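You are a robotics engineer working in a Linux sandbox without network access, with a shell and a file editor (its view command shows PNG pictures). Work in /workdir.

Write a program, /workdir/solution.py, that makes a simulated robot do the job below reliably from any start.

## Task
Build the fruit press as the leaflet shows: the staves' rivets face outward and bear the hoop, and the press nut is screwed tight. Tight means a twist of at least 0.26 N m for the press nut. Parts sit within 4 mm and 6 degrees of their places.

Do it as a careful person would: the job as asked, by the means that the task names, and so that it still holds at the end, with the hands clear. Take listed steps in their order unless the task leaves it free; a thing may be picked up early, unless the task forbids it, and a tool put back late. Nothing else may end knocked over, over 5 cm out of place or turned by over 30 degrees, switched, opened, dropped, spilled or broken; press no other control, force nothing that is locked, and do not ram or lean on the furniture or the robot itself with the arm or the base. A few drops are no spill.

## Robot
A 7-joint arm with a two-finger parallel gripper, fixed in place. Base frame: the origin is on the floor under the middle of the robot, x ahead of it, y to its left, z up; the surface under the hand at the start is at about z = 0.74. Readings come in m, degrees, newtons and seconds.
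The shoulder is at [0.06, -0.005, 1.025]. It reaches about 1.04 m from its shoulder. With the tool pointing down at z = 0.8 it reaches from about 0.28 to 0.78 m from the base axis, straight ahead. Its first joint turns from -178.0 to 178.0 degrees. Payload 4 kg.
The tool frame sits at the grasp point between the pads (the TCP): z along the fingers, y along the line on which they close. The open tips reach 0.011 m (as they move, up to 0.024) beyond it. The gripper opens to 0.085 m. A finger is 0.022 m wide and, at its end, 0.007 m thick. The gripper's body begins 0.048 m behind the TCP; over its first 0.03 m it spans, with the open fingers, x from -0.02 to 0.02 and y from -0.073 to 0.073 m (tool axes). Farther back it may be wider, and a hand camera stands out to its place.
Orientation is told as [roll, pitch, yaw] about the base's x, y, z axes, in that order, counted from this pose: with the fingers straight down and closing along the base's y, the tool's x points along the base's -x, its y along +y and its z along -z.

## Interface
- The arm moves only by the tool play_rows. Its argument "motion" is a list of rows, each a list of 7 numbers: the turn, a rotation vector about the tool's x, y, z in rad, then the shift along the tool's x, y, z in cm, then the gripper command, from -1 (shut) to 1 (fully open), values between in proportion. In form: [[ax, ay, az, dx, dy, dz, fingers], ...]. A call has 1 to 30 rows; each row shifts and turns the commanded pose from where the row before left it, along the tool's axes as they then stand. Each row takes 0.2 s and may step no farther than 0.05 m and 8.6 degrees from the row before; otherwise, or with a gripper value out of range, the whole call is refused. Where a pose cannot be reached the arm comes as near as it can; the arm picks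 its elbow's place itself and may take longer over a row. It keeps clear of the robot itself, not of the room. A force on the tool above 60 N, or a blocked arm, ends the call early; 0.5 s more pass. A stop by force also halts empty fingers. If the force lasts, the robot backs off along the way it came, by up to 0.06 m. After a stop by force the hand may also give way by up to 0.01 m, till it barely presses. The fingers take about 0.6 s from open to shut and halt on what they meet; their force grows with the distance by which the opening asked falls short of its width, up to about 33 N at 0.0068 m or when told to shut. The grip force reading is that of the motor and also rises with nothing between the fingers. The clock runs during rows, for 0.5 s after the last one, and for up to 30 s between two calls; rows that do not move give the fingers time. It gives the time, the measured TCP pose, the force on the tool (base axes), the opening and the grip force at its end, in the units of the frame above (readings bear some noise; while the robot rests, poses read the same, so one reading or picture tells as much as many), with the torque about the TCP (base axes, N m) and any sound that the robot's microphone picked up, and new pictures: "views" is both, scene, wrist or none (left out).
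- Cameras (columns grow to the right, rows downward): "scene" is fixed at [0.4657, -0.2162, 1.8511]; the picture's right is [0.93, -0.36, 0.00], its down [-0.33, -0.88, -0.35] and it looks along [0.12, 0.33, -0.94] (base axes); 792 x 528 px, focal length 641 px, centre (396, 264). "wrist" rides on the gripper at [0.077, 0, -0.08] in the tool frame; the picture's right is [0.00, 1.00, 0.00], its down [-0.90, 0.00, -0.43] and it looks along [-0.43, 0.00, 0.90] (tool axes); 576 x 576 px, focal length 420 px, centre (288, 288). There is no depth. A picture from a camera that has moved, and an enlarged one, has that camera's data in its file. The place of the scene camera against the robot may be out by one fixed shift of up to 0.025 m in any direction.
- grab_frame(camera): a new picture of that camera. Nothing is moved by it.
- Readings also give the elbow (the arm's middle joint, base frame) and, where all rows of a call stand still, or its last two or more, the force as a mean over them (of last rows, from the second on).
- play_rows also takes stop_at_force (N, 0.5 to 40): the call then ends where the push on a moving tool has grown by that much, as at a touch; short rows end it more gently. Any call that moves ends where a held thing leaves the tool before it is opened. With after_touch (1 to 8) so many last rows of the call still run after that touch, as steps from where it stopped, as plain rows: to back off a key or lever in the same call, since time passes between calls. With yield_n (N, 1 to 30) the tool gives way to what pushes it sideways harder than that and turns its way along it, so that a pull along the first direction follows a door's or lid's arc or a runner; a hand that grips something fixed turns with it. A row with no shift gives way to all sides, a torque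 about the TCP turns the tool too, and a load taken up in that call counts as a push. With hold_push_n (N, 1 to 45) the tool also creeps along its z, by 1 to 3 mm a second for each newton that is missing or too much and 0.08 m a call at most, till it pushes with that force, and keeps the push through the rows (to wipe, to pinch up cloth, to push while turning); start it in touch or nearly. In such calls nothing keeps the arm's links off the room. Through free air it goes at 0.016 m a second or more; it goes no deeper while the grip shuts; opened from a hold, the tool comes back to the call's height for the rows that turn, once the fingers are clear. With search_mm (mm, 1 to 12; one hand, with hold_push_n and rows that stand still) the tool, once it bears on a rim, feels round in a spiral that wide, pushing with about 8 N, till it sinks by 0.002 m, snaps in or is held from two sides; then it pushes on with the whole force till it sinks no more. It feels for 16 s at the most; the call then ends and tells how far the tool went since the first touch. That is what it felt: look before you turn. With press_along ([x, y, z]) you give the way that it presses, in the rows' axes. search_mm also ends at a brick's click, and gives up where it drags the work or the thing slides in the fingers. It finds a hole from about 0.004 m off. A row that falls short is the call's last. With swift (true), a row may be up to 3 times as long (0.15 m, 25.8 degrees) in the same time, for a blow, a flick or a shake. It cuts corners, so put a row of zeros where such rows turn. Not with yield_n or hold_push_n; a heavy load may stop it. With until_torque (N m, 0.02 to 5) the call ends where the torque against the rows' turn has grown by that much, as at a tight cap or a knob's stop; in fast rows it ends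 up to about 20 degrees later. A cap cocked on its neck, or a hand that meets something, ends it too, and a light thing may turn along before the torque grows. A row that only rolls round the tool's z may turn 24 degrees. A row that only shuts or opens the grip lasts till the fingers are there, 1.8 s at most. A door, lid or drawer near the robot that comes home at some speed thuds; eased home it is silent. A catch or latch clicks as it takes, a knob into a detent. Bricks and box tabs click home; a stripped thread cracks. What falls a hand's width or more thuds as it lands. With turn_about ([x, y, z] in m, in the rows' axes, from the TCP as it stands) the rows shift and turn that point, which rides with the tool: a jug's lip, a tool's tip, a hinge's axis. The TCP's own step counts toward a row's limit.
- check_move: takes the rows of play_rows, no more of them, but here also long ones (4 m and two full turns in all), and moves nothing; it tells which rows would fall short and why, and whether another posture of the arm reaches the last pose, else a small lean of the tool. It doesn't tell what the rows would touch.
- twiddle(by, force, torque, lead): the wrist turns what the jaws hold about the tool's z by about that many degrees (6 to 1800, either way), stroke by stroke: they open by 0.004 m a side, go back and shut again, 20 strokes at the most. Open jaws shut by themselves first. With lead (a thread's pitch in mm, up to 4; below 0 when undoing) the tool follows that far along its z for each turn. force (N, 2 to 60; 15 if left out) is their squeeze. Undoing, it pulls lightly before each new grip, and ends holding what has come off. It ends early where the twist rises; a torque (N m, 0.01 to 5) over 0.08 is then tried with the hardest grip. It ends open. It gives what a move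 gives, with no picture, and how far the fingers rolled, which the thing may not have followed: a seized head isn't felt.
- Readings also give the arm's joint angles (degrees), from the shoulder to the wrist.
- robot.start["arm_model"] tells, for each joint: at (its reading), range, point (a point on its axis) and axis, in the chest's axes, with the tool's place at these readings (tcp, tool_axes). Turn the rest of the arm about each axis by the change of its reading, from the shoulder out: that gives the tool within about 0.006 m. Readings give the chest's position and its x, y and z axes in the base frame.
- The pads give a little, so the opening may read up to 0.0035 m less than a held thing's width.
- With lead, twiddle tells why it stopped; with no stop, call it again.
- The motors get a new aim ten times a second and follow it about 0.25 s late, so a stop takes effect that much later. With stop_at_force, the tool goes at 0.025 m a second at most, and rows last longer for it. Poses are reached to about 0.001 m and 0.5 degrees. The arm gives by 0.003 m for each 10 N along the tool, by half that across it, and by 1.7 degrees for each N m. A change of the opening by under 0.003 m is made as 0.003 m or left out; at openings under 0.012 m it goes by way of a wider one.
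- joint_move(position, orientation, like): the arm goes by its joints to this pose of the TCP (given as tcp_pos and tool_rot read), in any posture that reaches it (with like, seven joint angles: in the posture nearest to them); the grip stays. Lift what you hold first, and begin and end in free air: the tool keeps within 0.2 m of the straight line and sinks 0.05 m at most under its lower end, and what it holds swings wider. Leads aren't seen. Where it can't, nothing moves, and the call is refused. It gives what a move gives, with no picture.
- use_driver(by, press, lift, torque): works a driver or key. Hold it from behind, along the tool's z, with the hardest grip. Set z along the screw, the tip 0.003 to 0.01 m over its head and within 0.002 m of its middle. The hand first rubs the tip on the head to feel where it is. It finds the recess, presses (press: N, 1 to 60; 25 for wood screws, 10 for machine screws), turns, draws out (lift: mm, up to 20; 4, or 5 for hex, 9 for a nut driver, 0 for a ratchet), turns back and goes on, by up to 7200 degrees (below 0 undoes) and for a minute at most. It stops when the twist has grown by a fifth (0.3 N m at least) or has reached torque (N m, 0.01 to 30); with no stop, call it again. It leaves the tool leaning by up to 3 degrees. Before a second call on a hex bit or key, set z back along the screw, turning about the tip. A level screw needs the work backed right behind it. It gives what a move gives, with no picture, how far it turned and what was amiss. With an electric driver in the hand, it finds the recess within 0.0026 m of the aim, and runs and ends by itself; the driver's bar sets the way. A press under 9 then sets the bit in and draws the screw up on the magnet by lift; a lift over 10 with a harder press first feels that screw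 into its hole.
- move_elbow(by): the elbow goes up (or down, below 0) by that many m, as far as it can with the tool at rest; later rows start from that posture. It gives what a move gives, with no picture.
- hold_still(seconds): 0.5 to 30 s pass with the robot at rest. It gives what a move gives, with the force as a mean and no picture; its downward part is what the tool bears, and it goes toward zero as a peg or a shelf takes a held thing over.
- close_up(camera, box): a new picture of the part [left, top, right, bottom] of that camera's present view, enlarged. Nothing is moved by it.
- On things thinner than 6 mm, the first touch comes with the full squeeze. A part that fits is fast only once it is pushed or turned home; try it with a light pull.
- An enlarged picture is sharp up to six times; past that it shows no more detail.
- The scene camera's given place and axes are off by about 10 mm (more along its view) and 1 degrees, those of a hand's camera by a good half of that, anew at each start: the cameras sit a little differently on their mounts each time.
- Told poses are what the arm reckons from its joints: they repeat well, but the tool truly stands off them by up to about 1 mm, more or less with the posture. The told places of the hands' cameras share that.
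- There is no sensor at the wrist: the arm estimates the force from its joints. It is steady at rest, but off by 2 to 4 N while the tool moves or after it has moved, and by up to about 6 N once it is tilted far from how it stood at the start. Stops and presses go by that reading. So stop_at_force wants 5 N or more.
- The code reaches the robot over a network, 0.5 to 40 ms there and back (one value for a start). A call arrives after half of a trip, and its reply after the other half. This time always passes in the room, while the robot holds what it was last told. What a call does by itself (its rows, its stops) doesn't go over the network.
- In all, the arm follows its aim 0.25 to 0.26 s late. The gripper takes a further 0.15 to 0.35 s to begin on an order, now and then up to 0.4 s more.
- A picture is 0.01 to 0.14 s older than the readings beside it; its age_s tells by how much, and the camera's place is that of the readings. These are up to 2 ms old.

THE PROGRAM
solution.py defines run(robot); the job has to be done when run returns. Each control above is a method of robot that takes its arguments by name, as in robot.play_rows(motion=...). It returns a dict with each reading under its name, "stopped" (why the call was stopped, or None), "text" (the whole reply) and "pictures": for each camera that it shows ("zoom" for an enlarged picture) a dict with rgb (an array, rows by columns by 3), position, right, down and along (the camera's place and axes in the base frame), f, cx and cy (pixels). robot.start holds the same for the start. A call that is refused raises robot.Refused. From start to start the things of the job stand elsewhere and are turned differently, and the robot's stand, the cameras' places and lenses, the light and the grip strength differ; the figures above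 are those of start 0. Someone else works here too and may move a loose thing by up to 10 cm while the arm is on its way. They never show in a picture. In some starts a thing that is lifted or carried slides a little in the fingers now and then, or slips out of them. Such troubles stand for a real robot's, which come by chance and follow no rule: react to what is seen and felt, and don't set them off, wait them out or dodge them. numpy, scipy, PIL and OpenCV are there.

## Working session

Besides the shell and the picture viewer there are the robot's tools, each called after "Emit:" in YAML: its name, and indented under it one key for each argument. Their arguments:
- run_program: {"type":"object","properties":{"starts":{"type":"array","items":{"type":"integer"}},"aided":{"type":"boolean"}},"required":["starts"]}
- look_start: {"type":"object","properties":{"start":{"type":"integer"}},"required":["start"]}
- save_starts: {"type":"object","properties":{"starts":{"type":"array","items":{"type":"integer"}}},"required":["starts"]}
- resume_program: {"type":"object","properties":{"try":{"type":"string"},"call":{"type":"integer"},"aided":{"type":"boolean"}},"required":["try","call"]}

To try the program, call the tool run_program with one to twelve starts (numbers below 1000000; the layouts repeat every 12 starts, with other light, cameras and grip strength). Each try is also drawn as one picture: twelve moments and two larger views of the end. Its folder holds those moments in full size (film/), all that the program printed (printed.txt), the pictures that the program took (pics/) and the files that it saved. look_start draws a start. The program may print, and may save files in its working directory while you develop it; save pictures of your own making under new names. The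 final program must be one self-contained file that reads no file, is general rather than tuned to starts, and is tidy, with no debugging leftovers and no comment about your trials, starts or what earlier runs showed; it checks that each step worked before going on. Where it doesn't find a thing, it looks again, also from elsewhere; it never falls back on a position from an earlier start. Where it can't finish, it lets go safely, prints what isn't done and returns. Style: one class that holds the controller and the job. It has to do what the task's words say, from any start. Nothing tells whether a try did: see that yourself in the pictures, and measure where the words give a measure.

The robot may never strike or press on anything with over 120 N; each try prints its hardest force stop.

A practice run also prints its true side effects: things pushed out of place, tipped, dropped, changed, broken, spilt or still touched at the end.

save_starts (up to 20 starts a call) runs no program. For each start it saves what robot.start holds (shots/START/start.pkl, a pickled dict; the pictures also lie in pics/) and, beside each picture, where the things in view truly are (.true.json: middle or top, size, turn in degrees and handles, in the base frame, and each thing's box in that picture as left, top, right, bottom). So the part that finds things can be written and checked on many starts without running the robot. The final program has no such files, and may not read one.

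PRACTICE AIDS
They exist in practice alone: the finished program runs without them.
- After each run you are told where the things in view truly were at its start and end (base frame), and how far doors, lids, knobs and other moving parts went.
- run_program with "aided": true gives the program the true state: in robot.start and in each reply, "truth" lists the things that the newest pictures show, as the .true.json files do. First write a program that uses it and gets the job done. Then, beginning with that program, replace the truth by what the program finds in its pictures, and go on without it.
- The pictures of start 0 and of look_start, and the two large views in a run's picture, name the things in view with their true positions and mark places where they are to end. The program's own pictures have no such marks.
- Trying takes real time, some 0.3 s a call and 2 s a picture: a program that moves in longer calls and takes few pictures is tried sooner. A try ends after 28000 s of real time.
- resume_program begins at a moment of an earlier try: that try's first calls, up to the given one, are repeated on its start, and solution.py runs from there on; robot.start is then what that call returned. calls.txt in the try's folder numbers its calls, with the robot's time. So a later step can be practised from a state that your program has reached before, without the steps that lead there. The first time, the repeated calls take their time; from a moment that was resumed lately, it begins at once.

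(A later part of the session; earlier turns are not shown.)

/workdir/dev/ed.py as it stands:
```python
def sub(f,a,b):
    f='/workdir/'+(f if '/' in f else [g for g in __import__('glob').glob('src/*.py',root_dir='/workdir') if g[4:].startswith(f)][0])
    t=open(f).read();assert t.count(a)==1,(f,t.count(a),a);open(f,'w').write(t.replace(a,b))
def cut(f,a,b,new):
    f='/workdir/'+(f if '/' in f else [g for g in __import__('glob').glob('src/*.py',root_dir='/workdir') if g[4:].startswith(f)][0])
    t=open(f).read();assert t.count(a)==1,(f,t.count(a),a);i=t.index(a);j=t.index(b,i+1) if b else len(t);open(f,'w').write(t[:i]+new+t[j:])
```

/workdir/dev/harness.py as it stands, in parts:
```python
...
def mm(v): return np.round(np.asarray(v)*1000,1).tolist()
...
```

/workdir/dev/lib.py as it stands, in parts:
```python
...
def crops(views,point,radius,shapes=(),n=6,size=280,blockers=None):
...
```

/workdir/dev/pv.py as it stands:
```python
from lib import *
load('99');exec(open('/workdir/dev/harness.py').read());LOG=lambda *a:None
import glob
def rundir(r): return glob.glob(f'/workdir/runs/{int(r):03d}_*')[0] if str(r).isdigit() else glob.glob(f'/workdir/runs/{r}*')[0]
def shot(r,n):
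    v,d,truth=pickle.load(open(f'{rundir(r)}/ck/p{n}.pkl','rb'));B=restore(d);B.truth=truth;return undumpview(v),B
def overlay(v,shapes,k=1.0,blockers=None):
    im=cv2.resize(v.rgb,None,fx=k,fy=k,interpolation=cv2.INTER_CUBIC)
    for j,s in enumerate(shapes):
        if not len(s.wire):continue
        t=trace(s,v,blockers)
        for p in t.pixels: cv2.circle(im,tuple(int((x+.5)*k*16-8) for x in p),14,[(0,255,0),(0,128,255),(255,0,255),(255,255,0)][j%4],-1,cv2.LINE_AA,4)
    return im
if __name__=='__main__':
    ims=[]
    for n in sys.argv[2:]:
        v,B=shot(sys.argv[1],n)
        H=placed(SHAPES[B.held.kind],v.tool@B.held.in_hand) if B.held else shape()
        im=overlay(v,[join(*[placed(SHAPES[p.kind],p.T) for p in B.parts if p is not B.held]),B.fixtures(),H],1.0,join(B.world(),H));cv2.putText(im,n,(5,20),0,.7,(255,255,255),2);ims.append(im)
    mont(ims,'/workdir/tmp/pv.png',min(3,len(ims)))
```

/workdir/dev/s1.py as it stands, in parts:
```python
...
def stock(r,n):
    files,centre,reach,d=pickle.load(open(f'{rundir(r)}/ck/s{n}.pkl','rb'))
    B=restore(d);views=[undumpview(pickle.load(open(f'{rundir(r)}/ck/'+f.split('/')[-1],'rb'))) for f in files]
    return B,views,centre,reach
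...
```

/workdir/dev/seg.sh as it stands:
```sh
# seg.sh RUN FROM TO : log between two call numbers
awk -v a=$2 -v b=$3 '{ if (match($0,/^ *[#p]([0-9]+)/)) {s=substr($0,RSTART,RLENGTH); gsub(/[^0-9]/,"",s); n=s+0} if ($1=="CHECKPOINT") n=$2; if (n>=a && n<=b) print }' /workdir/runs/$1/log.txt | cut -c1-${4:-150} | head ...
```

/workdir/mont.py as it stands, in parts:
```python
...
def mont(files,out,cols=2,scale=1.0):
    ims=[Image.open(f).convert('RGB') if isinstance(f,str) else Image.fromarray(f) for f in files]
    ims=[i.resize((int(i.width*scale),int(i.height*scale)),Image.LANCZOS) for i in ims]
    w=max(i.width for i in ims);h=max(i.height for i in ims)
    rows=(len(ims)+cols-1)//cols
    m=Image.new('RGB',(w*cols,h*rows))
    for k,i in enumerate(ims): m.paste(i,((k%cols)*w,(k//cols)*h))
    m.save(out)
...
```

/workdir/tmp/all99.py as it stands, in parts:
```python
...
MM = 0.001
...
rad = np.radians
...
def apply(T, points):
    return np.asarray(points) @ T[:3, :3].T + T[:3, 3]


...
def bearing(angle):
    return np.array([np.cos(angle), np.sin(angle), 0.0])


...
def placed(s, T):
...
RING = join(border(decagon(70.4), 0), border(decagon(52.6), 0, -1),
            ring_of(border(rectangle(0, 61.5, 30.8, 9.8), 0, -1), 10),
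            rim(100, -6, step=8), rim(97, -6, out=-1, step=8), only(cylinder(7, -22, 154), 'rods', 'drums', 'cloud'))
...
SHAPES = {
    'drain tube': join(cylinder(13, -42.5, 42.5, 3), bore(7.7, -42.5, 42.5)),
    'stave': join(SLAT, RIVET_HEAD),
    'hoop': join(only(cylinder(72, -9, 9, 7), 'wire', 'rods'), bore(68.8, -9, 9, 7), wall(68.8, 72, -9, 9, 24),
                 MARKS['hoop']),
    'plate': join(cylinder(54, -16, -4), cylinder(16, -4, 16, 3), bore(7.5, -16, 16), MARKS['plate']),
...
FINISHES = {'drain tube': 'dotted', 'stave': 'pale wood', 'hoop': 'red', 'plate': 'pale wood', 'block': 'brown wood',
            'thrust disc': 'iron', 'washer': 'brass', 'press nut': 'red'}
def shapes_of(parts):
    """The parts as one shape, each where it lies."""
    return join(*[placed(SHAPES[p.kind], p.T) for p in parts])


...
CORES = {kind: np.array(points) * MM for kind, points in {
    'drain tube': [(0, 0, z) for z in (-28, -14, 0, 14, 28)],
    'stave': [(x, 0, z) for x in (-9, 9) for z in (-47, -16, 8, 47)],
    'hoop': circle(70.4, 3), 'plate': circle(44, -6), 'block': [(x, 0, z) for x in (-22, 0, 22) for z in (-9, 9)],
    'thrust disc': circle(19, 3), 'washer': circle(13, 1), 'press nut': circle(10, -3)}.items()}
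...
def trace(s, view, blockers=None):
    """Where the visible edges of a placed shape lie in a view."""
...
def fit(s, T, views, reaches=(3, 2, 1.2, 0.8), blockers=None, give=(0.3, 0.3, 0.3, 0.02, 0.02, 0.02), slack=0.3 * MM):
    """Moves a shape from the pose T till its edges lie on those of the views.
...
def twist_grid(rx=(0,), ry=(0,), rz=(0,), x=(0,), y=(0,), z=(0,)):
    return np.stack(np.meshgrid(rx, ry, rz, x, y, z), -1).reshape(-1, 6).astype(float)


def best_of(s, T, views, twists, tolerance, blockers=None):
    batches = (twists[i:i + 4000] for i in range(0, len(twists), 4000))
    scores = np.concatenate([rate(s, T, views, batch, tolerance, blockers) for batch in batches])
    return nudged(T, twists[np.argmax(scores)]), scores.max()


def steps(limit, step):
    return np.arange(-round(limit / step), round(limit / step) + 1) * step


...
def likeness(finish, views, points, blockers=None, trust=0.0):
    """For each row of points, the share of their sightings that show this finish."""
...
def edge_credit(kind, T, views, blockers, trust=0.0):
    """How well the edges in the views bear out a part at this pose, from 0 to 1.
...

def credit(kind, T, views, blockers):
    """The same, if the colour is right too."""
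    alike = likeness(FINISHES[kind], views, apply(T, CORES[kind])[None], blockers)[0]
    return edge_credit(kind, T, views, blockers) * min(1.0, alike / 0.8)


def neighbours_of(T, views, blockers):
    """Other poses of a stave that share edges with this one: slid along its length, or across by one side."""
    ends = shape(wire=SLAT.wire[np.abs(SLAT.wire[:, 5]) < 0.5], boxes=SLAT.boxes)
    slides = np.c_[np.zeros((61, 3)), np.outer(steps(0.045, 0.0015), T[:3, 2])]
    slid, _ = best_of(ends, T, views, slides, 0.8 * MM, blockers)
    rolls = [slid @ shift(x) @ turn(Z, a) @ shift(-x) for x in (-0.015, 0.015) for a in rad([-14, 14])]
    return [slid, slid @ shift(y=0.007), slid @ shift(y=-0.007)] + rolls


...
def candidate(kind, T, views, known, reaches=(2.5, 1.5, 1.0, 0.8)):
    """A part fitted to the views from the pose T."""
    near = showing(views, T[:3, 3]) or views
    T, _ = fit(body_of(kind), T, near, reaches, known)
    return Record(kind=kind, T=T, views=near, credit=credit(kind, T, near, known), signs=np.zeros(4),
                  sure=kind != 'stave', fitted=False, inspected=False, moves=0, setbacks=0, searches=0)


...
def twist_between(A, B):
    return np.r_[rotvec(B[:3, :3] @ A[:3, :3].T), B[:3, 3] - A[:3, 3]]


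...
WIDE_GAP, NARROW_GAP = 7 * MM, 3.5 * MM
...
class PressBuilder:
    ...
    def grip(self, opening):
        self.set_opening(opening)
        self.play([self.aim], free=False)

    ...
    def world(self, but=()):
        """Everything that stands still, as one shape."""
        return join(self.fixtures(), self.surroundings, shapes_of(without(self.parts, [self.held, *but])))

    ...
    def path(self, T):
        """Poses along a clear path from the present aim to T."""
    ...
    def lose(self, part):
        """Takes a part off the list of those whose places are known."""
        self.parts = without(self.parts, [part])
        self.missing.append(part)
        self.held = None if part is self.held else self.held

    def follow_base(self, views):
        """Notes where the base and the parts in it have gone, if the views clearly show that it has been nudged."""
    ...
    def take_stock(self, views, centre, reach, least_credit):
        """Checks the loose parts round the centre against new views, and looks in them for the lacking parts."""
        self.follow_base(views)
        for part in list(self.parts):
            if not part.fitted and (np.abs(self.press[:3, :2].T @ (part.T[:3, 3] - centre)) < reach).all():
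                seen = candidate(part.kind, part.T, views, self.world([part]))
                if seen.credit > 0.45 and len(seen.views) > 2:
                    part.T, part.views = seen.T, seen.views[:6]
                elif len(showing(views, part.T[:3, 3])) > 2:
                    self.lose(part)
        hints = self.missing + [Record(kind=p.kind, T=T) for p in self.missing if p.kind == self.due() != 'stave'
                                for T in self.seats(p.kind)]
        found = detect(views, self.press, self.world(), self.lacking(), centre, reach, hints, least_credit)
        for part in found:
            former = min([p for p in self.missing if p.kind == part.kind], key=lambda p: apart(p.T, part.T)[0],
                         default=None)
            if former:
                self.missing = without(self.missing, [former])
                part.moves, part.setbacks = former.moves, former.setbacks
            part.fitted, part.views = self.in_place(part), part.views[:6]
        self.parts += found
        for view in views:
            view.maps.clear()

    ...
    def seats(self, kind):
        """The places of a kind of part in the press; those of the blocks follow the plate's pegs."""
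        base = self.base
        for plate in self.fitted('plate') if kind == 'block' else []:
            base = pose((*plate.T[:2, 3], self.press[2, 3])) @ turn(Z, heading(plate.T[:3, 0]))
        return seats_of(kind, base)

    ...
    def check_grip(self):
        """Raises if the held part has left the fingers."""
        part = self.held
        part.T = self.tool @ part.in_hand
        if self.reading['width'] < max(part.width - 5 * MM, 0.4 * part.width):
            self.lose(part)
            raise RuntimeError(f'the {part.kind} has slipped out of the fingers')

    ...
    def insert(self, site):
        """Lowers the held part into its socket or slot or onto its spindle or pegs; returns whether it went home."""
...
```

```bash
cd /workdir && cat src/25_things* src/30_vision*
```

```text
# ---------------------------------------------------------------- the press, its parts and the hand
# The press's frame: origin in the middle of the socket ring's top, x along the board toward the washer's stand,
# y away from the spout. Every part's frame has its origin in the middle and z up as the part is fitted.

TABLE, BOARD, RACK_TOP = -69 * MM, -58 * MM, -42 * MM
BOARD_HALF = np.array([430, 165]) * MM
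TABLE_FRONT, SOCKET_RADIUS = -209 * MM, 61.5 * MM
RACK_SLOTS = [(-273 + 56 * k, y) for y in (5, 95) for k in range(-2, 3)]
RIVET = np.array([0, 7.5, 25]) * MM
NUT_BAR = 5 * MM


def decagon(apothem):
    return [bearing(np.pi / 5 * k)[:2] * apothem / np.cos(np.pi / 10) for k in range(10)]


RING = join(border(decagon(70.4), 0), border(decagon(52.6), 0, -1),
            ring_of(border(rectangle(0, 61.5, 30.8, 9.8), 0, -1), 10),
            rim(100, -6, step=8), rim(97, -6, out=-1, step=8), only(cylinder(7, -22, 154), 'rods', 'drums', 'cloud'))
RACKS = join(*[cuboid((-410, -136), (y - 14, y + 14), (-58, -42), 1, 8) for y in (5, 95)],
             *[border(rectangle(x, y, 32.5, 11), -42, -1) for x, y in RACK_SLOTS])
BOARD_EDGE = border(rectangle(0, 0, 860, 330), -58, step=12)
STANDS = join(cylinder(6.5, -58, -40, at=(-360, -95)), cuboid((368, 388), (-95, -55), (-58, -50), 1))
LEDGES = join(border(rectangle(0, 0, 860, 330), -58, step=4), edge((-700, -209, -69), (700, -209, -69), Z, -Y))
PAN = join(ring_of(only(cuboid((-17, 17), (52.6, 70.4), (-22, 0)), 'cloud'), 10), wall(97, 100, -23, -6, 32),
           only(cylinder(94, -30, -22), 'drums', 'cloud'),
           only(cuboid((-5, 5), (-131, -98), (-32, -13)), 'boxes', 'cloud'))
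FOOT = join(cuboid((-12, 12), (92, 114), (-58, -50), 1), cuboid((-12, 12), (70, 92), (-58, -30), 1))
BASE = join(RING, PAN, ring_of(only(FOOT, 'boxes', 'cloud'), 3))
BENCH = join(RACKS, BOARD_EDGE, STANDS, shape(cloud=LEDGES.wire[:, :3]),
             block_of((-430, 430), (-165, 165), (-69, -58)), block_of((-800, 800), (-209, 500), (-100, -69)))

SLAT = cuboid((-15, 15), (-4.5, 4.5), (-55, 55), 1.7, 4)
SLAT_END = border(rectangle(0, 0, 30, 9), 55, 1, 1.7, 1.5)
RIVET_HEAD = placed(cylinder(3.5, 4.5, 10.5, 2), shift(z=RIVET[2]) @ turn(X, -np.pi / 2))
NUT_ARM = join(only(placed(cylinder(5, 16, 46), shift(z=NUT_BAR) @ turn(Y, np.pi / 2)), 'rods', 'drums', 'cloud'),
               only(cylinder(8, -3, 13, at=(54, 0)), 'cloud'), shape(balls=np.array([54, 0, 5, 8.8]) * MM))
# What shows how a round part is turned.
MARKS = {'hoop': ring_of(cuboid((71, 98), (-6, 6), (-9, 9), 1.7, 4), 2), 'press nut': ring_of(NUT_ARM, 2),
         'plate': join(*[cylinder(3, -4, 3, 2, (x, y)) for x in (-15, 15) for y in (-32, 32)])}
SHAPES = {
    'drain tube': join(cylinder(13, -42.5, 42.5, 3), bore(7.7, -42.5, 42.5)),
    'stave': join(SLAT, RIVET_HEAD),
    'hoop': join(only(cylinder(72, -9, 9, 7), 'wire', 'rods'), bore(68.8, -9, 9, 7), wall(68.8, 72, -9, 9, 24),
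                 MARKS['hoop']),
    'plate': join(cylinder(54, -16, -4), cylinder(16, -4, 16, 3), bore(7.5, -16, 16), MARKS['plate']),
    'block': join(cuboid((-27, 27), (-11, 11), (-18, 18), 0.9, 4),
                  *[rim(3.6, up * 18, up, 0, 1.5, (x, 0)) for x in (-15, 15) for up in (-1, 1)]),
    'thrust disc': join(cylinder(29, -6, 6, 4), bore(7.4, -6, 6)),
    'washer': join(cylinder(18, -1.5, 1.5, 3), bore(7.6, -1.5, 1.5)),
    'press nut': join(cylinder(16, -15, 15, 3), bore(7.5, -15, 15), MARKS['press nut']),
}
# The parts in the leaflet's order.
COUNTS = {'drain tube': 1, 'stave': 10, 'hoop': 1, 'plate': 1, 'block': 2, 'thrust disc': 1, 'washer': 1,
          'press nut': 1}
FINISHES = {'drain tube': 'dotted', 'stave': 'pale wood', 'hoop': 'red', 'plate': 'pale wood', 'block': 'brown wood',
            'thrust disc': 'iron', 'washer': 'brass', 'press nut': 'red'}


def shapes_of(parts):
    """The parts as one shape, each where it lies."""
    return join(*[placed(SHAPES[p.kind], p.T) for p in parts])


def circle(radius, z):
    return [radius * bearing(a) + z * Z for a in rad([0, 90, 180, 270, 45, 135, 225, 315])]


# Points that lie well inside a part's outline from wherever it is seen.
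CORES = {kind: np.array(points) * MM for kind, points in {
    'drain tube': [(0, 0, z) for z in (-28, -14, 0, 14, 28)],
    'stave': [(x, 0, z) for x in (-9, 9) for z in (-47, -16, 8, 47)],
    'hoop': circle(70.4, 3), 'plate': circle(44, -6), 'block': [(x, 0, z) for x in (-22, 0, 22) for z in (-9, 9)],
    'thrust disc': circle(19, 3), 'washer': circle(13, 1), 'press nut': circle(10, -3)}.items()}

FULL_OPENING = 85.2 * MM


def fingertip(opening):
    """How far the fingertips reach beyond the TCP."""
    return np.sqrt((56.7 * MM) ** 2 - (opening / 2 - 5.5 * MM) ** 2) - 32 * MM


@functools.cache
def hand_shape(opening_mm):
    """The gripper with its cameras and the wrist, in the tool's frame."""
    pad, tip = opening_mm / 2, fingertip(opening_mm * MM) / MM
    crank = rad(38 - 0.48 * opening_mm)

    def link(a, b, half_width):
        a, b = np.array([0, *a]), np.array([0, *b])
        half = np.linalg.norm(b - a) / 2 + 4
        bar = block_of((-half_width, half_width), (-6, 6), (-half, half))
        return placed(bar, frame((a + b) / 2 * MM, b - a, X))

    finger = join(block_of((-11, 11), (pad, pad + 7), (tip - 38, tip)),
                  block_of((-7.5, 7.5), (pad + 7, pad + 13.5), (tip - 38, tip - 6)),
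                  link((pad + 8, tip - 44), (pad + 27, tip - 49), 14), link((pad + 6, tip - 54), (13, -80), 19.5),
                  link((pad + 27, tip - 50), (30.6 + 32 * np.cos(crank), -85 + 32 * np.sin(crank)), 14))
    return join(ring_of(finger, 2),
                block_of((-20, 20), (-26, 26), (-70, -48)), block_of((-20, 20), (-44, 44), (-100, -64)),
                block_of((-14, 14), (-66, 66), (-96, -72)), block_of((-57, -32), (-15, 15), (-122, -80)),
                block_of((62, 98), (-15, 15), (-120, -82)), block_of((30, 75), (-8, 8), (-135, -100)),
                block_of((25, 76), (-46, 46), (-172, -134)),
                shape(drums=[np.r_[0, 0, -0.148, Z, 0.050, 0.039], np.r_[0, 0, -0.275, Z, 0.077, 0.050]]))


def hand_at(opening):
    return hand_shape(int(round(min(opening, FULL_OPENING) / MM)))


def hand_in_view(opening):
    """The fingers and the palm, which the wrist camera sees."""
    return shape(boxes=hand_at(opening).boxes[:13])


def distances(points, solids):
    """From each point to the nearest of the solids; below zero inside one."""
    best = np.full(len(points), 9.0)
    if len(solids.boxes):
        axes = solids.boxes[:, 3:12].reshape(-1, 3, 3)
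        over = np.abs(axes @ points.T - axes @ solids.boxes[:, :3, None]) - solids.boxes[:, 12:, None]
        best = (np.sqrt((np.maximum(over, 0) ** 2).sum(1)) + np.minimum(over.max(1), 0)).min(0)
    for drum in solids.drums:
        d = points - drum[:3]
        along = d @ drum[3:6]
        a, b = np.abs(along) - drum[6], np.sqrt(np.maximum(dot(d, d) - along ** 2, 0)) - drum[7]
        best = np.minimum(best, np.hypot(np.maximum(a, 0), np.maximum(b, 0)) + np.minimum(np.maximum(a, b), 0))
    return best


def corners(solids):
    """Points that span the solids."""
    signs = np.array(list(itertools.product((-1, 1), repeat=3)))
    points = [box[:3] + (signs * box[12:]) @ box[3:12].reshape(3, 3) for box in solids.boxes]
    for drum in solids.drums:
        ring = [np.r_[bearing(a)[:2] * drum[7], z * drum[6]] for a in np.arange(12) * np.pi / 6 for z in (-1, 1)]
        points.append(apply(frame(drum[:3], drum[3:6], (0.8, 0.5, 0.3)), ring))
    return np.concatenate(points)


def ground(press, points):
    """Height of the board or the table under each point."""
    local = apply(inv(press), points)
    return press[2, 3] + np.where((np.abs(local[..., :2]) < BOARD_HALF).all(-1), BOARD, TABLE)


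def clearance(solids, T, cloud, press, horizon=0.05):
    """How near the solids, set at the pose T, come to the cloud or the ground, up to the horizon."""
    if not hasattr(solids, 'span'):
        solids.span = corners(solids)
    span = apply(T, solids.span)
    gap = min(horizon, (span[:, 2] - ground(press, span)).min())
    near = cloud[((cloud > span.min(0) - horizon) & (cloud < span.max(0) + horizon)).all(1)]
    near = apply(inv(T), near)
    near = near[((near > solids.span.min(0) - horizon) & (near < solids.span.max(0) + horizon)).all(1)]
    return min(gap, distances(near, solids).min()) if len(near) else gap


# ---------------------------------------------------------------- pictures

def make_view(picture, eye, hand=None, grey=0.0):
    """A picture with its camera's pose; hand holds the solids that ride along in front of the camera."""
    light = np.log(picture['rgb'].astype(np.float32) + 20.0)
    return Record(rgb=picture['rgb'], light=cv2.GaussianBlur(light, (0, 0), 0.7), f=picture['f'], eye=eye,
                  centre=np.array([picture['cx'], picture['cy']]) - 0.5, size=np.array(picture['rgb'].shape[1::-1]),
                  hand=hand or shape(), grey=grey, maps={})


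def camera_pose(picture):
    return frame(picture['position'], picture['along'], picture['right'])


def project(view, points):
    local = (np.asarray(points) - view.eye[:3, 3]) @ view.eye[:3, :3]
    depth = np.maximum(local[..., 2], 1e-3)
    return local[..., :2] / depth[..., None] * view.f + view.centre, depth


def rays(view, pixels):
    flat = (np.asarray(pixels, float) - view.centre) / view.f
    return unit(np.concatenate([flat, np.ones(flat.shape[:-1] + (1,))], -1)) @ view.eye[:3, :3].T


def on_level(view, pixels, z):
    d = rays(view, pixels)
    return view.eye[:3, 3] + d * ((z - view.eye[2, 3]) / np.minimum(d[..., 2], -1e-3))[..., None]


def within(view, pixels, margin=2):
    return ((pixels >= margin) & (pixels <= view.size - 1 - margin)).all(-1)


def zoom_box(view, point, radius):
    """The square of a picture that holds a ball of this radius round the point."""
    pixel, depth = project(view, point)
    half = int(np.clip(radius * view.f / depth, 50, view.size.min() // 2))
    u, v = np.clip(np.round(pixel), half, view.size - half)
    return [int(u - half), int(v - half), int(u + half), int(v + half)]


def sample(image, pixels):
    flat = np.asarray(pixels, np.float32).reshape(-1, 2)
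    grid = np.pad(flat, ((0, -len(flat) % 256 or 256), (0, 0))).reshape(-1, 256, 2)
    values = cv2.remap(image, grid, None, cv2.INTER_LINEAR, borderMode=cv2.BORDER_REPLICATE)
    return values.reshape((-1,) + image.shape[2:])[:len(flat)].reshape(np.shape(pixels)[:-1] + image.shape[2:])


def hidden(points, eye, solids, skin=0.5 * MM):
    """Which points have one of the solids, less its outer skin, between them and the eye."""
    out = np.zeros(len(points), bool)
    if not len(points):
        return out
    d = points - eye
    axis = unit(d.mean(0))
    cone, depth = np.arccos(np.clip(unit(d) @ axis, -1, 1)).max(), np.linalg.norm(d, axis=1).max()

    def in_line(centres, radii):
        far = np.linalg.norm(centres - eye, axis=1)
        off = np.arccos(np.clip((centres - eye) @ axis / far, -1, 1))
        return (far - radii < depth) & ((far < radii) | (off < cone + np.arcsin(np.minimum(radii / far, 1))))

    boxes = solids.boxes[in_line(solids.boxes[:, :3], np.linalg.norm(solids.boxes[:, 12:], axis=1))]
    if len(boxes):
        axes, half = boxes[:, 3:12].reshape(-1, 3, 3), boxes[:, 12:, None] - skin
        start = axes @ (eye - boxes[:, :3])[:, :, None]
        along = axes @ d.T + 1e-12
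        a, b = (-half - start) / along, (half - start) / along
        out |= (np.maximum(np.minimum(a, b).max(1), 0) < np.minimum(np.maximum(a, b).min(1), 1)).any(0)
    for drum in solids.drums[in_line(solids.drums[:, :3], np.linalg.norm(solids.drums[:, 6:], axis=1))]:
        start, z, half, radius = eye - drum[:3], drum[3:6], drum[6] - skin, drum[7] - skin
        sz, dz = start @ z, d @ z + 1e-12
        a, b, c = dot(d, d) - dz * dz + 1e-12, d @ start - sz * dz, start @ start - sz * sz - radius * radius
        root = np.sqrt(np.maximum(b * b - a * c, 0))
        t0, t1 = (-half - sz) / dz, (half - sz) / dz
        enter, leave = np.maximum((-b - root) / a, np.minimum(t0, t1)), np.minimum((-b + root) / a, np.maximum(t0, t1))
        out |= np.maximum(enter, 0) < np.minimum(leave, 1)
    return out


def outline(s, eye):
    """The edge points of a shape that face the eye, their tangents, and the way to an edge's brighter side if known."""
    p, t, n1, n2, rounding = s.wire[:, :3], s.wire[:, 3:6], s.wire[:, 6:9], s.wire[:, 9:12], s.wire[:, 12:]
    look = unit(eye - p)
    f1, f2 = dot(look, n1), dot(look, n2)
    crease = np.minimum(f1, f2) > 0.08
    side = unit(np.cross(t, look))
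    side *= np.sign(dot(side, n1 + n2))[:, None]
    bulge = np.where(crease[:, None], unit(n1 + n2), side)
    higher = (n1[:, 2] - n2[:, 2]) * crease
    brighter = (n1 - n2) * (np.sign(higher) * (np.abs(higher) > 0.5))[:, None]
    keep = np.maximum(f1, f2) > 0.12
    points, tangents = [(p + rounding * bulge)[keep]], [t[keep]]
    for rod in s.rods:
        length = np.linalg.norm(rod[3:6] - rod[:3])
        axis, count = (rod[3:6] - rod[:3]) / length, max(2, int(length / (5 * MM)))
        off = eye - rod[:3] - axis * ((eye - rod[:3]) @ axis)
        if np.linalg.norm(off) > max(1.2 * rod[6], 0.2 * np.linalg.norm(eye - rod[:3])):
            near = rod[6] / np.linalg.norm(off)
            for sign in (-1, 1):
                out = unit(off) * near + sign * np.cross(axis, unit(off)) * np.sqrt(1 - near * near)
                points.append(rod[:3] + rod[6] * out + np.outer((np.arange(count) + 0.5) / count * length, axis))
                tangents.append(np.tile(axis, (count, 1)))
    for ball in s.balls:
        axes = frame(ball[:3], eye - ball[:3], (0.3, 0.5, 0.01))[:3, :3]
        radial = np.array([axes @ bearing(a) for a in np.arange(12) * np.pi / 6])
        points.append(ball[:3] + ball[3] * radial)
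        tangents.append(np.cross(axes[:, 2], radial))
    points, tangents = np.concatenate(points), np.concatenate(tangents)
    return points, tangents, np.pad(brighter[keep], ((0, len(points) - keep.sum()), (0, 0)))


def trace(s, view, blockers=None):
    """Where the visible edges of a placed shape lie in a view."""
    eye = view.eye[:3, 3]
    points, tangents, brighter = outline(s, eye)
    pixels, depth = project(view, points)
    keep = within(view, pixels, 4) & (depth > 0.03)
    keep[keep] = ~hidden(points[keep], eye, s)
    keep[keep] = ~hidden(points[keep], eye, view.hand, -2 * MM)
    if blockers is not None:
        keep[keep] = ~hidden(points[keep], eye, blockers)
    points, pixels, depth = points[keep], pixels[keep], depth[keep]
    along = unit(project(view, points + tangents[keep] * 1e-4)[0] - pixels)
    across = np.c_[-along[:, 1], along[:, 0]]
    sign = np.sign(np.round(dot(project(view, points + brighter[keep] * 1e-3)[0] - pixels, across), 6))
    return Record(points=points, pixels=pixels, along=along, across=across, sign=sign, scale=view.f / depth)


def edge_profiles(view, t, offsets):
    """Edge strength (0 to 1) across each traced point, at offsets given in pixels."""
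    span = np.clip(0.8 * MM * t.scale, 1.0, 3.0)[:, None]
    steps = np.r_[offsets[0] - 1, offsets, offsets[-1] + 1]
    centre = t.pixels[:, None] + t.across[:, None] * steps[None, :, None]
    strips = sample(view.light, np.stack([centre + (t.along * span * k)[:, None] for k in (-2, -1, 0, 1, 2)]))
    slopes = strips[:, :, 2:] - strips[:, :, :-2]
    slope = slopes.mean(0)
    grey = slope.mean(-1)
    size = np.sqrt(grey ** 2 + 4 * slope.var(-1)) - 0.5 * slopes.mean(-1).std(0)
    size = np.maximum(size, 0) * np.where(grey * t.sign[:, None] < 0, 0.4, 1.0)
    return size / (size + 0.06)


def nearest_edges(view, t, reach):
    """For each traced point: how far across it (m) the likeliest edge lies, and how clear that edge is."""
    width = max(2.5, reach * np.median(t.scale))
    offsets = np.arange(-int(width) - 2, int(width) + 3, dtype=float)
    strength = edge_profiles(view, t, offsets)
    middle = strength[:, 1:-1]
    peaks = middle * (middle >= strength[:, :-2]) * (middle > strength[:, 2:])
    best = np.argmax(peaks * np.exp(-0.5 * (offsets[1:-1] / width) ** 2), 1)
    rows = np.arange(len(best))
    left, top, right = (strength[rows, best + k] / (1 - strength[rows, best + k]) for k in range(3))
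    fine = np.clip(0.5 * (right - left) / np.maximum(2 * top - left - right, 1e-6), -0.5, 0.5)
    return (offsets[best + 1] + fine) / t.scale, peaks[rows, best]


def ways_across(view, t):
    """The directions in space in which a shift moves each traced point across its edge."""
    return np.c_[t.across, -dot(t.across, (t.pixels - view.centre) / view.f)] @ view.eye[:3, :3].T


def edge_pulls(s, view, reach, blockers=None):
    """Traced points, the world directions in which their edges were found, the distances and the edges' clearness."""
    t = trace(s, view, blockers)
    if len(t.points) < 3:
        return np.zeros((0, 3)), np.zeros((0, 3)), np.zeros(0), np.zeros(0)
    return t.points, ways_across(view, t), *nearest_edges(view, t, reach)


def robust_solve(J, misses, weights, stiffness, target, scale):
    """Least squares with a pull of each unknown toward its target; misses beyond the scale count less and less."""
    x = np.zeros(J.shape[1])
    for width in (2 * scale, scale, scale, scale):
        w = weights / (1 + ((misses - J @ x) / width) ** 2) ** 2 / scale ** 2
        x = np.linalg.solve((J.T * w) @ J + np.diag(stiffness), J.T @ (w * misses) + stiffness * target)
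    return x


def fit(s, T, views, reaches=(3, 2, 1.2, 0.8), blockers=None, give=(0.3, 0.3, 0.3, 0.02, 0.02, 0.02), slack=0.3 * MM):
    """Moves a shape from the pose T till its edges lie on those of the views.

    reaches: how far (mm) each round looks for edges; give: how freely it turns about and shifts along x, y, z;
    slack: how far each camera's place may be out. Returns the pose and the share of the edges that were found."""
    start, found = T, 0.0
    s = only(s, 'wire', 'rods', 'balls', 'boxes', 'drums')
    for reach in reaches:
        here = placed(s, T)
        pulls = [p for p in (edge_pulls(here, view, reach * MM, blockers) for view in views) if len(p[0])]
        if not pulls:
            return T, 0.0
        points, ways, misses, clear = (np.concatenate(column) for column in zip(*pulls))
        owner = np.repeat(np.arange(len(pulls)), [len(p[0]) for p in pulls])
        shifts = np.zeros((len(points), len(pulls), 3))
        shifts[np.arange(len(points)), owner] = ways
        J = np.c_[np.cross(points - T[:3, 3], ways), ways, shifts.reshape(len(points), -1)]
        back = np.r_[rotvec(start[:3, :3] @ T[:3, :3].T), start[:3, 3] - T[:3, 3], np.zeros(3 * len(pulls))]
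        stiffness = np.r_[give, [slack] * 3 * len(pulls)] ** -2.0
        x = robust_solve(J, misses, clear ** 2, stiffness, back, 0.5 * reach * MM)
        T = nudged(T, x[:6])
        found = np.mean(np.minimum(clear / 0.5, 1) * np.exp(-0.5 * ((misses - J @ x) / (0.6 * MM)) ** 2))
    return T, found
```

```bash
cd /workdir && sed -n 248,324p src/55_plan.py; cat dev/chaos.py; cat dev/s2.py; cat dev/s6.py; cat dev/ed.py; cat tmp/t_w.py
```

```text
                    break

    def freeing_push(self, part):
        """A push along the ground after which a part can be grasped."""
        spots = self.flat_sites(part, LYING['stave'] if part.kind == 'stave' else [pose(axes=part.T[:3, :3])])
        for push in itertools.islice(self.pushes(part), 10):
            site = push.gain > 0 and self.source(part, push.after)
            if site and (self.transfer(site, spots, 4.5)
                         or self.transfer(site, spots, 4.0, grasps=rough_grasps(part.kind, push.after, NARROW_GRASP))):
                return push
        return None

    def easing_push(self, part):
        """A push along the ground that leaves a part clearly freer, while that has not been tried too often."""
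        push = next(self.pushes(part), None) if part.moves < 10 else None
        return push if push and push.gain > 0.05 else None

    def rough_move(self, part, widest):
        """A move that takes a part as it lies to a roomy spot."""
        source, spots = self.source(part, part.T), self.flat_sites(part, [pose(axes=part.T[:3, :3])], 0.02)
        onward = self.onward(self.upright_sites(part), 4.0, 1.5)
        move = source and self.transfer(source, spots, 12.0, onward, rough_grasps(part.kind, part.T, widest))
        return move and changed(move, part=part, way='rough')

    def turnover(self, part):
        """A move that takes an upturned plate by its rim and lays it down the right way up."""
        if part.kind != 'plate' or part.T[2, 2] > -0.9:
            return None
        spots, cloud = self.flat_sites(part, [turn(Y, -TIPPING)], 0.02), self.world([part]).cloud
        sources = [self.site('plate', part.T @ turn(Z, k * np.pi / 12) @ TIPPED, cloud, 'source') for k in range(24)]
        moves = (self.transfer(source, spots, 12.0, grasps=RIM_GRASPS) for source in sources)
        move = min(filter(None, moves), key=lambda move: move.cost, default=None)
        return move and changed(move, part=part, grasp=inv(part.T) @ move.source.T @ move.grasp, way='rough')

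    def next_move(self, parts, their_turn=True):
        """The best move that brings one of the parts nearer to its place, or into it if it is their turn; or None.

        A part goes to its place, else to where it can wait upright, else to where it can lie, the easy ways first."""
        def rank(part):
            return part.setbacks // 2, not guided(part.kind, inv(self.press) @ part.T), -part.T[2, 3]

        options, finders = [], (self.goal_sites, self.upright_sites, self.lying_sites)
        for part in sorted(parts, key=rank):
            if source := self.source(part, part.T):
                options.append((part, source, [functools.cache(functools.partial(f, part)) for f in finders]))
        for ceilings, onward_ceiling in (({0: 4.0, 1: 4.5}, 4.0), ({2: 5.5}, 4.0), ({0: 8.0, 1: 8.0, 2: 9.0}, 8.0)):
            for (part, source, sites), (stage, ceiling) in itertools.product(options, ceilings.items()):
                onward = self.onward(sites[stage - 1](), onward_ceiling) if stage else None
                move = (stage or (part.sure and their_turn)) and self.transfer(source, sites[stage](), ceiling, onward)
                if move:
                    return changed(move, part=part, way='firm')
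        resorts = (self.turnover, lambda p: self.rough_move(p, NARROW_GRASP if p.kind == 'stave' else FULL_OPENING),
                   self.freeing_push, self.easing_push, lambda p: self.rough_move(p, FULL_OPENING))
        return next(filter(None, (resort(part) for resort in resorts for part in parts)), None)

    def refuges(self, part):
        """Lists of sites for the held part: in its usual attitudes, as it hangs now, and under an upright hand."""
        if part.firm:
            yield self.upright_sites(part) + self.lying_sites(part)
        for axes in (self.tool[:3, :3], DOWN):
            sites = self.flat_sites(part, [pose(axes=axes @ part.in_hand[:3, :3])], 0.02)
            for z in (0, 0.01, 0.025):
                yield [changed(site, T=shift(z=z) @ site.T, drop=site.drop + z) for site in sites]

    def refuge(self):
        """The best site at which the held part can be left with the grasp as it is, from a little height if need be."""
        for sites in self.refuges(self.held):
            costs = [self.grasp_cost(site, inv(self.held.in_hand), self.reading['width']) for site in sites]
            if min(costs, default=np.inf) < np.inf:
                return sites[np.argmin(costs)]
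        raise RuntimeError(f'there is nowhere to put the {self.held.kind} down')

    def grasp_cost(self, site, grasp, width):
        """What it costs to be at a site with a grasp that is no longer free to choose."""
        cost = self.rough_costs(site, grasp[None])[0]
        _, depth, more = self.access(site, grasp, width) if cost < np.inf else (-1, -1, 0)
        return cost + more if depth > -1.5 * MM else np.inf
MOST_STEPS=220
class Chaos(Dev):
    def travel(s,T):
        p=s.held
        if p is not None and s.armed:
            s.armed=False;n=s.drops.get(p.kind,0)
            chance=0.13 if p.kind=='stave' else (1.0 if p.kind=='washer' else 0.75) if n==0 else 0.15
            if s.rng.random()<chance:
                s.drops[p.kind]=n+1;poses=s.path(T);k=int(s.rng.uniform(0,0.6)*len(poses))
                if k: s.play(poses[:k])
                LOG('TROUBLE chaos drop',p.kind,mm(apply(inv(s.press),(s.tool@p.in_hand)[:3,3])))
                s.set_opening(s.reading['width']+0.012);s.play(poses[k:k+3]);s.grip(s.reading['width']+0.004);s.play([s.aim]*2);s.grip(0);s.check_grip()
        super().travel(T)
    def lift(s,source): s.armed=True;super().lift(source)
    def advance(s):
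        if time.time()-T0>5400 and not s.held: return False
        return super().advance()
def run(robot):
    B=Chaos(Spy(robot));B.armed=False;B.drops={};B.rng=np.random.default_rng(int(robot.start['pictures']['scene']['rgb'].astype(int).sum()))
    B.build();B.checkpoint('end')
from s1 import *
import time,os
COUNTS['stave']+=int(os.environ.get('MORE',0))
for a in sys.argv[1:]:
    r,n=a.split(':') if ':' in a else (a,min(int(f.split('/s')[-1][:-4]) for f in glob.glob(rundir(a)+'/ck/s*.pkl')))
    B,views,centre,reach=stock(r,n);old=list(B.parts)
    t=time.time();PressBuilder.take_stock(B,views,centre,reach,0.38)
    new=[p for p in B.parts if p.kind=='stave' and not any(p is q for q in old)]
    print(a,round(time.time()-t),'s',[round(float(p.credit),2) for p in new],[np.round(1000*apply(inv(B.press),p.T[:3,3])).astype(int).tolist() for p in new[-2:]],{k:v for k,v in B.lacking().items() if v},flush=True)
from s1 import *
r,n=sys.argv[1].split(':');kind=sys.argv[2];p=np.array(eval(sys.argv[3]))
B,views,centre,reach=stock(r,n);known=B.world()
middle=apply(inv(B.press),centre)
cells=apply(B.press,[(middle[0]+x,middle[1]+y,0) for x in steps(reach[0],.004) for y in steps(reach[1],.004)])
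t=time.time();G=round_guesses(kind,cells,views,B.press,known,5);print(time.time()-t)
for T in G:
    c=candidate(kind,T,views,known)
    print(mm(T[:3,3]-p),mm(c.T[:3,3]-p),c.T[:3,2].round(2),round(c.credit,2),round(edge_credit(kind,c.T,c.views,known),2),round(1000*gap_between(kind,c.T,known),1))
cell=np.r_[p[:2],ground(B.press,p)]
print('cell likeness',likeness(FINISHES[kind],views,cell[None,None]+CORES[kind][:4]*(1,1,0)+.012*Z))
def sub(f,a,b):
    f='/workdir/'+(f if '/' in f else [g for g in __import__('glob').glob('src/*.py',root_dir='/workdir') if g[4:].startswith(f)][0])
    t=open(f).read();assert t.count(a)==1,(f,t.count(a),a);open(f,'w').write(t.replace(a,b))
def cut(f,a,b,new):
    f='/workdir/'+(f if '/' in f else [g for g in __import__('glob').glob('src/*.py',root_dir='/workdir') if g[4:].startswith(f)][0])
    t=open(f).read();assert t.count(a)==1,(f,t.count(a),a);i=t.index(a);j=t.index(b,i+1) if b else len(t);open(f,'w').write(t[:i]+new+t[j:])
def run(robot):
    B=begin(robot,'/workdir/runs/033_start65/ck/77.pkl')
    def washer(): return [p for p in B.parts if p.kind=='washer'][0]
    for margin in (0.3,-1.5,-1.5,-0.7,-2.5,-1.5):
        GROUND_MARGINS['washer']=margin*MM
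        LOG('MOVE margin',margin)
        try:
            if not [p for p in B.parts if p.kind=='washer']: B.search(B.missing[0])
            w=washer();B.mishaps=[];w.moves=0
            src=B.source(w,w.T);sites=B.flat_sites(w,[np.eye(4)])
            m=B.transfer(src,sites,9.0)
            B.make(changed(m,part=w,way='firm'))
        except RuntimeError as e:
            LOG('TROUBLE',repr(e))
            if B.held: B.put(B.refuge())
    B.checkpoint('end')
```

```bash
cd /workdir && python3 - <<'E'
import sys
sys.path.insert(0,'/workdir/dev')
from ed import *
sub('60',"""            self.lose(part)
            raise RuntimeError(f'the {part.kind} has slipped out of the fingers')""","""            self.lose(part)
            self.grip(part.width + 2 * NARROW_GAP)
            raise RuntimeError(f'the {part.kind} has slipped out of the fingers')""")
sub('60','"""Raises if the held part has left the fingers."""','"""Raises if the held part has left the fingers, and frees them from whatever they may have shut on since."""')
sub('25',"'drain tube': [(0, 0, z) for z in (-28, -14, 0, 14, 28)],","'drain tube': [9 * bearing(z / 5) + z * Z for z in range(-28, 29, 8)],")
E
cat dev/s1.py; cd dev; python3 s2.py 036_start74:116; ls ../runs/036_start74/ck | head -30; grep -n "tube" ../runs/036_start74/printed.txt | head -20
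```

```text
from pv import *
def stock(r,n):
    files,centre,reach,d=pickle.load(open(f'{rundir(r)}/ck/s{n}.pkl','rb'))
    B=restore(d);views=[undumpview(pickle.load(open(f'{rundir(r)}/ck/'+f.split('/')[-1],'rb'))) for f in files]
    return B,views,centre,reach
if __name__=='__main__':
    B,views,centre,reach=stock('031_start50',78)
    import glob
    cks=sorted(int(f.split('/')[-1][:-4]) for f in glob.glob(rundir('031_start50')+'/ck/[0-9]*.pkl'))
    d=pickle.load(open(rundir('031_start50')+f'/ck/{cks[0]}.pkl','rb'))
    P=[p for p in d['parts'] if p.kind=='stave']
    for p in P: print(mm(apply(inv(B.press),p.T[:3,3])),(inv(B.press)@p.T)[:3,1:3].T.round(2).tolist(),round(p.credit,2))
    Q=[p for p in P if apply(inv(B.press),p.T[:3,3])[1]<-0.18]
    print(gap_between('stave',Q[1].T,placed(SLAT,Q[0].T)),distances(apply(Q[1].T,CORES['stave']),placed(SLAT,Q[0].T))*1000)
    ims=crops(views,Q[0].T[:3,3],0.09,[placed(SLAT,q.T) for q in Q],6,330)
    ims+=crops(views,apply(B.press,(-.114,.176,-.053)),0.09,[join(*[placed(SLAT,q.T) for q in P])],6,330)
    mont(ims,'/workdir/tmp/pv.png',4)
036_start74:116 2 s [] [] {'drain tube': 1}
100.pkl
116.pkl
143.pkl
210.pkl
277.pkl
344.pkl
354.pkl
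372.pkl
399.pkl
466.pkl
533.pkl
77.pkl
936.pkl
964.pkl
p104.pkl
p107.pkl
p110.pkl
p113.pkl
p116.pkl
p119.pkl
p122.pkl
p125.pkl
p128.pkl
p131.pkl
p134.pkl
p137.pkl
p140.pkl
p143.pkl
p146.pkl
p149.pkl
1:Setback: the drain tube has slipped out of the fingers
2:Setback: the fingers did not close on the drain tube as they should
3:Not done: drain tube not in place, stave not in place, hoop not in place, plate not in place, block not in place, thrust disc not in place, washer not in place, press nut not in place, press nut not tight
```

```bash
cd /workdir && sh dev/seg.sh 036_start74 77 380 200 40; cd dev; cat s5.py; python3 s6.py 036_start74:116 'drain tube' 0,0,0 | head; python3 - <<'E'
from s1 import *
B,views,centre,reach=stock('036_start74',116)
print(B.press[:3,3],centre,reach,len(views),[ (p.kind,mm(p.T[:3,3])) for p in B.missing])
B.follow_base(views);print(mm(B.drift[:3,3]))
T=B.seats('drain tube')[0]
known=B.world()
c=candidate('drain tube',T,views,known);print(c.credit,edge_credit('drain tube',c.T,c.views,known),likeness('dotted',views,apply(T,CORES['drain tube'])[None],known),mm(c.T[:3,3]-T[:3,3]))
ims=crops(views,T[:3,3],0.09,[placed(SHAPES['drain tube'],c.T)],6,330)
mont(ims,'/workdir/tmp/pv.png',3)
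E
```

```text
CHECKPOINT 77  clock 87.0 real 258 cpu 60 rss 582 {'play': 25, 'hold': 11, 'grab': 15, 'clos': 3}
MOVE drain tube>press firm c1.6 w26 g7 l30/30 sure True to [0.0, 0.0, 20.5] from [-395.1, 52.9, -15.1]
   #78 r30  t123.7 F[-1.9, -0.4, -0.6] Mz0.01 w39.6 z0.9901  
   #79 r13  t126.8 F[-3.7, -0.4, -0.8] Mz0.16 w39.6 z0.8993  
  p81 confirm drain tube credit 0.74 [-0.2, -0.0, 0.0] [-0.0, -0.2, -0.0] 
   #82 r2  t128.7 F[-0.7, 0.8, 1.9] Mz-0.02 w39.6 z0.8659  
   #83 r5 stop_a=8 t130.2 F[-1.3, 1.0, 0.4] Mz-0.1 w39.6 z0.8459  
   #84 r4 stop_a=6 t131.5 F[-1.3, 0.1, -0.2] Mz-0.05 w39.6 z0.8395  
   #85 r1  t132.8 F[-2.1, -0.6, -0.3] Mz0.03 w25.6 z0.8393  
   #86 r4 stop_a=20 t134.1 F[-2.1, -0.4, -1.8] Mz-0.06 w25.6 z0.8515  
   #87 r3  t135.2 F[-1.9, -0.1, -0.7] Mz0.06 w25.6 z0.8842  
   #88 r14  t138.6 F[-1.7, -0.2, -3.1] Mz0.11 w25.6 z1.0742  
  p90 hold credit 0.89 [0.1, -0.0, -0.0] [-0.5, -0.1, -0.2]
   #91 r1  t140.3 F[-1.2, -0.3, -3.3] Mz0.03 w25.6 z1.0727  
  bring 198.0 -> [0.0, -0.2, -0.1] [-0.1, -0.1, 198.0]
   #94 r4 stop_a=8 t142.7 F[-1.7, 0.4, -3.2] Mz0.01 w25.6 z1.0575  
  bring 183.0 -> [0.0, -0.2, 0.3] [0.8, -0.1, 182.8]
  p96 hold credit 0.89 [0.0, 0.1, -0.0] [-0.0, -0.0, 0.1]
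  p96 sight [-0.0, 0.1, 0.0]
   #97 r2 stop_a=6 t144.8 F[-1.6, 0.6, -1.9] Mz0.02 w25.6 z1.0547  
  bring 180.5 -> [0.1, -0.1, -0.2] [-0.0, 0.3, 180.0]
   #98 r2 stop_a=6 t145.7 F[-2.6, 0.5, -2.0] Mz0.01 w25.6 z1.0531  
  bring 178.0 -> [0.1, -0.1, -0.1] [-0.6, -0.5, 178.4]
   #99 r12 stop_a=6 t148.7 F[-0.7, -0.2, -2.8] Mz0.03 w25.6 z1.0413  
  bring 167.0 -> [-0.2, 0.4, 0.3] [0.2, 0.7, 166.5]
   #100 r30 stop_a=10 t152.8 F[-0.9, -1.4, 0.6] Mz0.26 w14.0 z0.9653 stopped in row 18: the force on the tool changed by as much as was ask 
TROUBLE 100 RuntimeError('the drain tube has slipped out of the fingers')
CHECKPOINT 100  clock 152.8 real 301 cpu 60 rss 582 {'play': 63, 'hold': 14, 'grab': 18, 'clos': 3}
SEARCH drain tube 0 [-0.4, -0.5, 111.1]
   #101 r8  t154.5 F[-1.7, -1.2, -0.6] Mz0.15 w0.0 z1.0276 stopped in row 4: the held thing left the tool; the commanded pose is  
   #102 r6  t156.2 F[-2.8, -1.9, 0.8] Mz0.2 w0.0 z0.9905  
   #105 r6  t159.0 F[-0.3, 0.1, 0.7] Mz-0.14 w0.0 z1.0226  
   #108 r7  t161.9 F[-0.6, 1.0, -1.8] Mz-0.06 w0.0 z1.0236  
   #111 r7  t164.9 F[-1.7, 2.3, -4.2] Mz-0.19 w0.0 z0.9531  
   #114 r5  t168.2 F[-0.5, 0.4, -2.9] Mz-0.03 w0.0 z0.9534  
TROUBLE base drift [0.0, 0.0, 3.3] [-5.0, -5.1, -0.0]
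  stock s116 5 views; new [] lacking {'drain tube': 1}
CHECKPOINT 116  clock 169.2 real 354 cpu 62 rss 582 {'play': 71, 'hold': 17, 'grab': 21, 'clos': 3}
SEARCH drain tube 1 [-0.4, -0.5, 111.1]
   #117 r7  t173.9 F[-2.4, 0.9, -1.4] Mz-0.06 w0.0 z1.0984  
from s1 import *
# s5.py run:n:x,y,z(base):radius ...
ims=[]
for a in sys.argv[1:]:
    r,n,p,rd=a.split(':');B,views,centre,reach=stock(r,n);p=np.array(eval(p))
    print(r,mm(apply(inv(B.press),p)))
    ims+=crops(views,p,float(rd),[shapes_of(B.parts)],4,330,B.world())
mont(ims,'/workdir/tmp/pv.png',4)
0.8753848075866699
[609.7, 175.5, 763.6] [609.5, 176.4, 764.0] [0.92 0.22 0.33] 0.02 0.28 -7.1
[609.0, 193.2, 768.3] [608.6, 193.6, 768.3] [ 1.    0.06 -0.  ] 0.06 0.33 -6.3
[598.5, 174.9, 819.7] [598.1, 175.9, 819.8] [ 0.24 -0.16  0.96] 0.08 0.36 9.3
[601.8, 181.3, 789.3] [601.8, 181.4, 788.4] [-0.99 -0.1  -0.1 ] 0.06 0.25 6.1
[595.4, 174.0, 794.0] [594.9, 173.0, 794.2] [ 0.2  -0.48  0.86] 0.07 0.31 -7.3
cell likeness [0.]
[0.57949164 0.04038778 0.80860021] [0.57894608 0.04075404 0.79060021] (0.14, 0.14) 5 [('drain tube', [578.9, 40.8, 919.7])]
[5.1, -5.0, -0.0]
0.3680026180382998 0.8029415668194207 [0.36665444] [-0.5, -0.6, 0.3]
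```

View /workdir/tmp/pv.png

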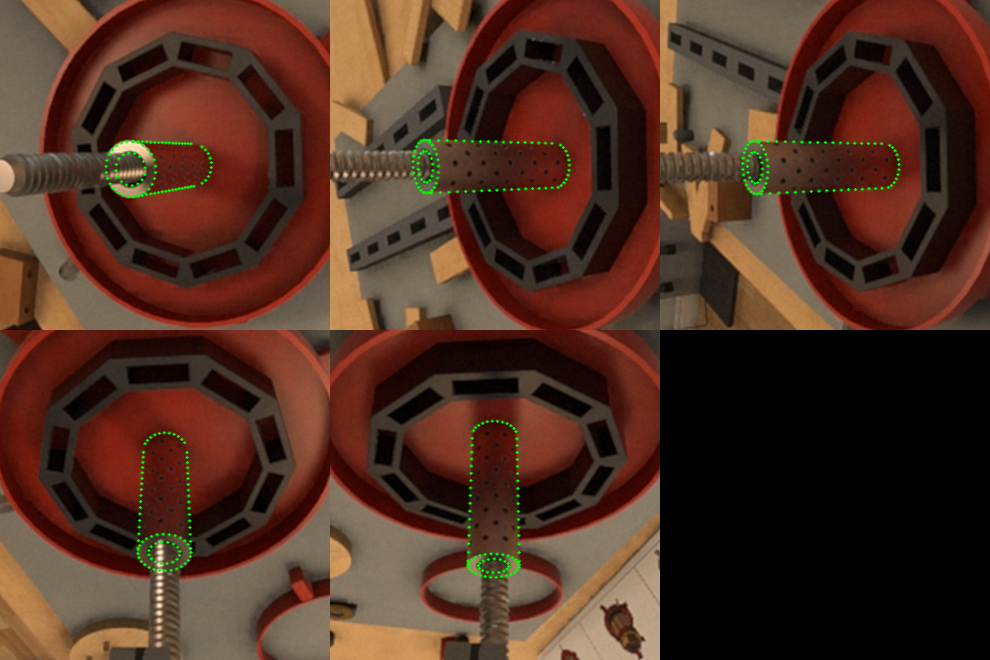

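```bash
cd /workdir && python3 - <<'E'
import sys
sys.path.insert(0,'/workdir/dev')
from ed import *
sub('25',"'drain tube': [9 * bearing(z / 5) + z * Z for z in range(-28, 29, 8)],","'drain tube': [(0, 0, z) for z in (-28, -14, 0, 14, 28)],")
cut('36','def credit(kind','def neighbours_of','''def credit(kind, T, views, blockers):
    """The same, if the colour is right too; clear edges will do for the bright tube, which mirrors what is near it."""
    edges = edge_credit(kind, T, views, blockers)
    alike = likeness(FINISHES[kind], views, apply(T, CORES[kind])[None], blockers)[0]
    return edges * min(1.0, max(alike / 0.8, (edges - 0.5) / 0.2 * (kind == 'drain tube')))


''')
E
cd dev; python3 s2.py 036_start74:116 033_start83:157 033_start83:227 2>&1 | tail; python3 - <<'E'
from s1 import *
for r,n in (('036_start74',116),('036_start73',2392)):
    B,views,centre,reach=stock(r,n)
    blockers, shifts = shapes_of(B.parts), steps(0.009, 0.0015)
    T, _ = best_of(RING, B.base, views, twist_grid(rz=rad(steps(6, 1.5)), x=shifts, y=shifts), MM, blockers)
    T, found = fit(RING, T, views, (2, 1.2, 0.8), blockers, (1e-5, 1e-5, 0.02, 0.002, 0.002, 1e-5))
    print(r,found,fit(RING, B.base, views, (0.8,), blockers, [1e-5] * 6)[1],[len(trace(placed(RING,T),v,blockers).points) for v in views],mm(centre-B.press[:3,3]),reach,np.degrees(twist_between(B.base,T)[:3]),mm(twist_between(B.base,T)[3:]))
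E
```

```text
036_start74:116 2 s [] [] {'drain tube': 1}
033_start83:157 10 s [0.57, 0.55, 0.48] [[-226, 146, -46], [-264, 188, -7]] {}
033_start83:227 20 s [] [] {'stave': 1}
036_start74 0.7714276857835871 0.2935059830145195 [502, 506, 520, 519, 525] [-0.5, 0.4, -18.0] (0.14, 0.14) [1.15191874e-06 1.62271928e-05 3.30113330e+00] [-5.0, -5.1, -0.0]
036_start73 0.704676775373503 0.5131488106375555 [0, 0, 0, 22, 0, 0] [374.5, -142.3, -56.1] (0.14, 0.14) [ 1.36493099e-07 -2.97006930e-07  6.00000889e+00] [-0.6, -0.9, 0.0]
```

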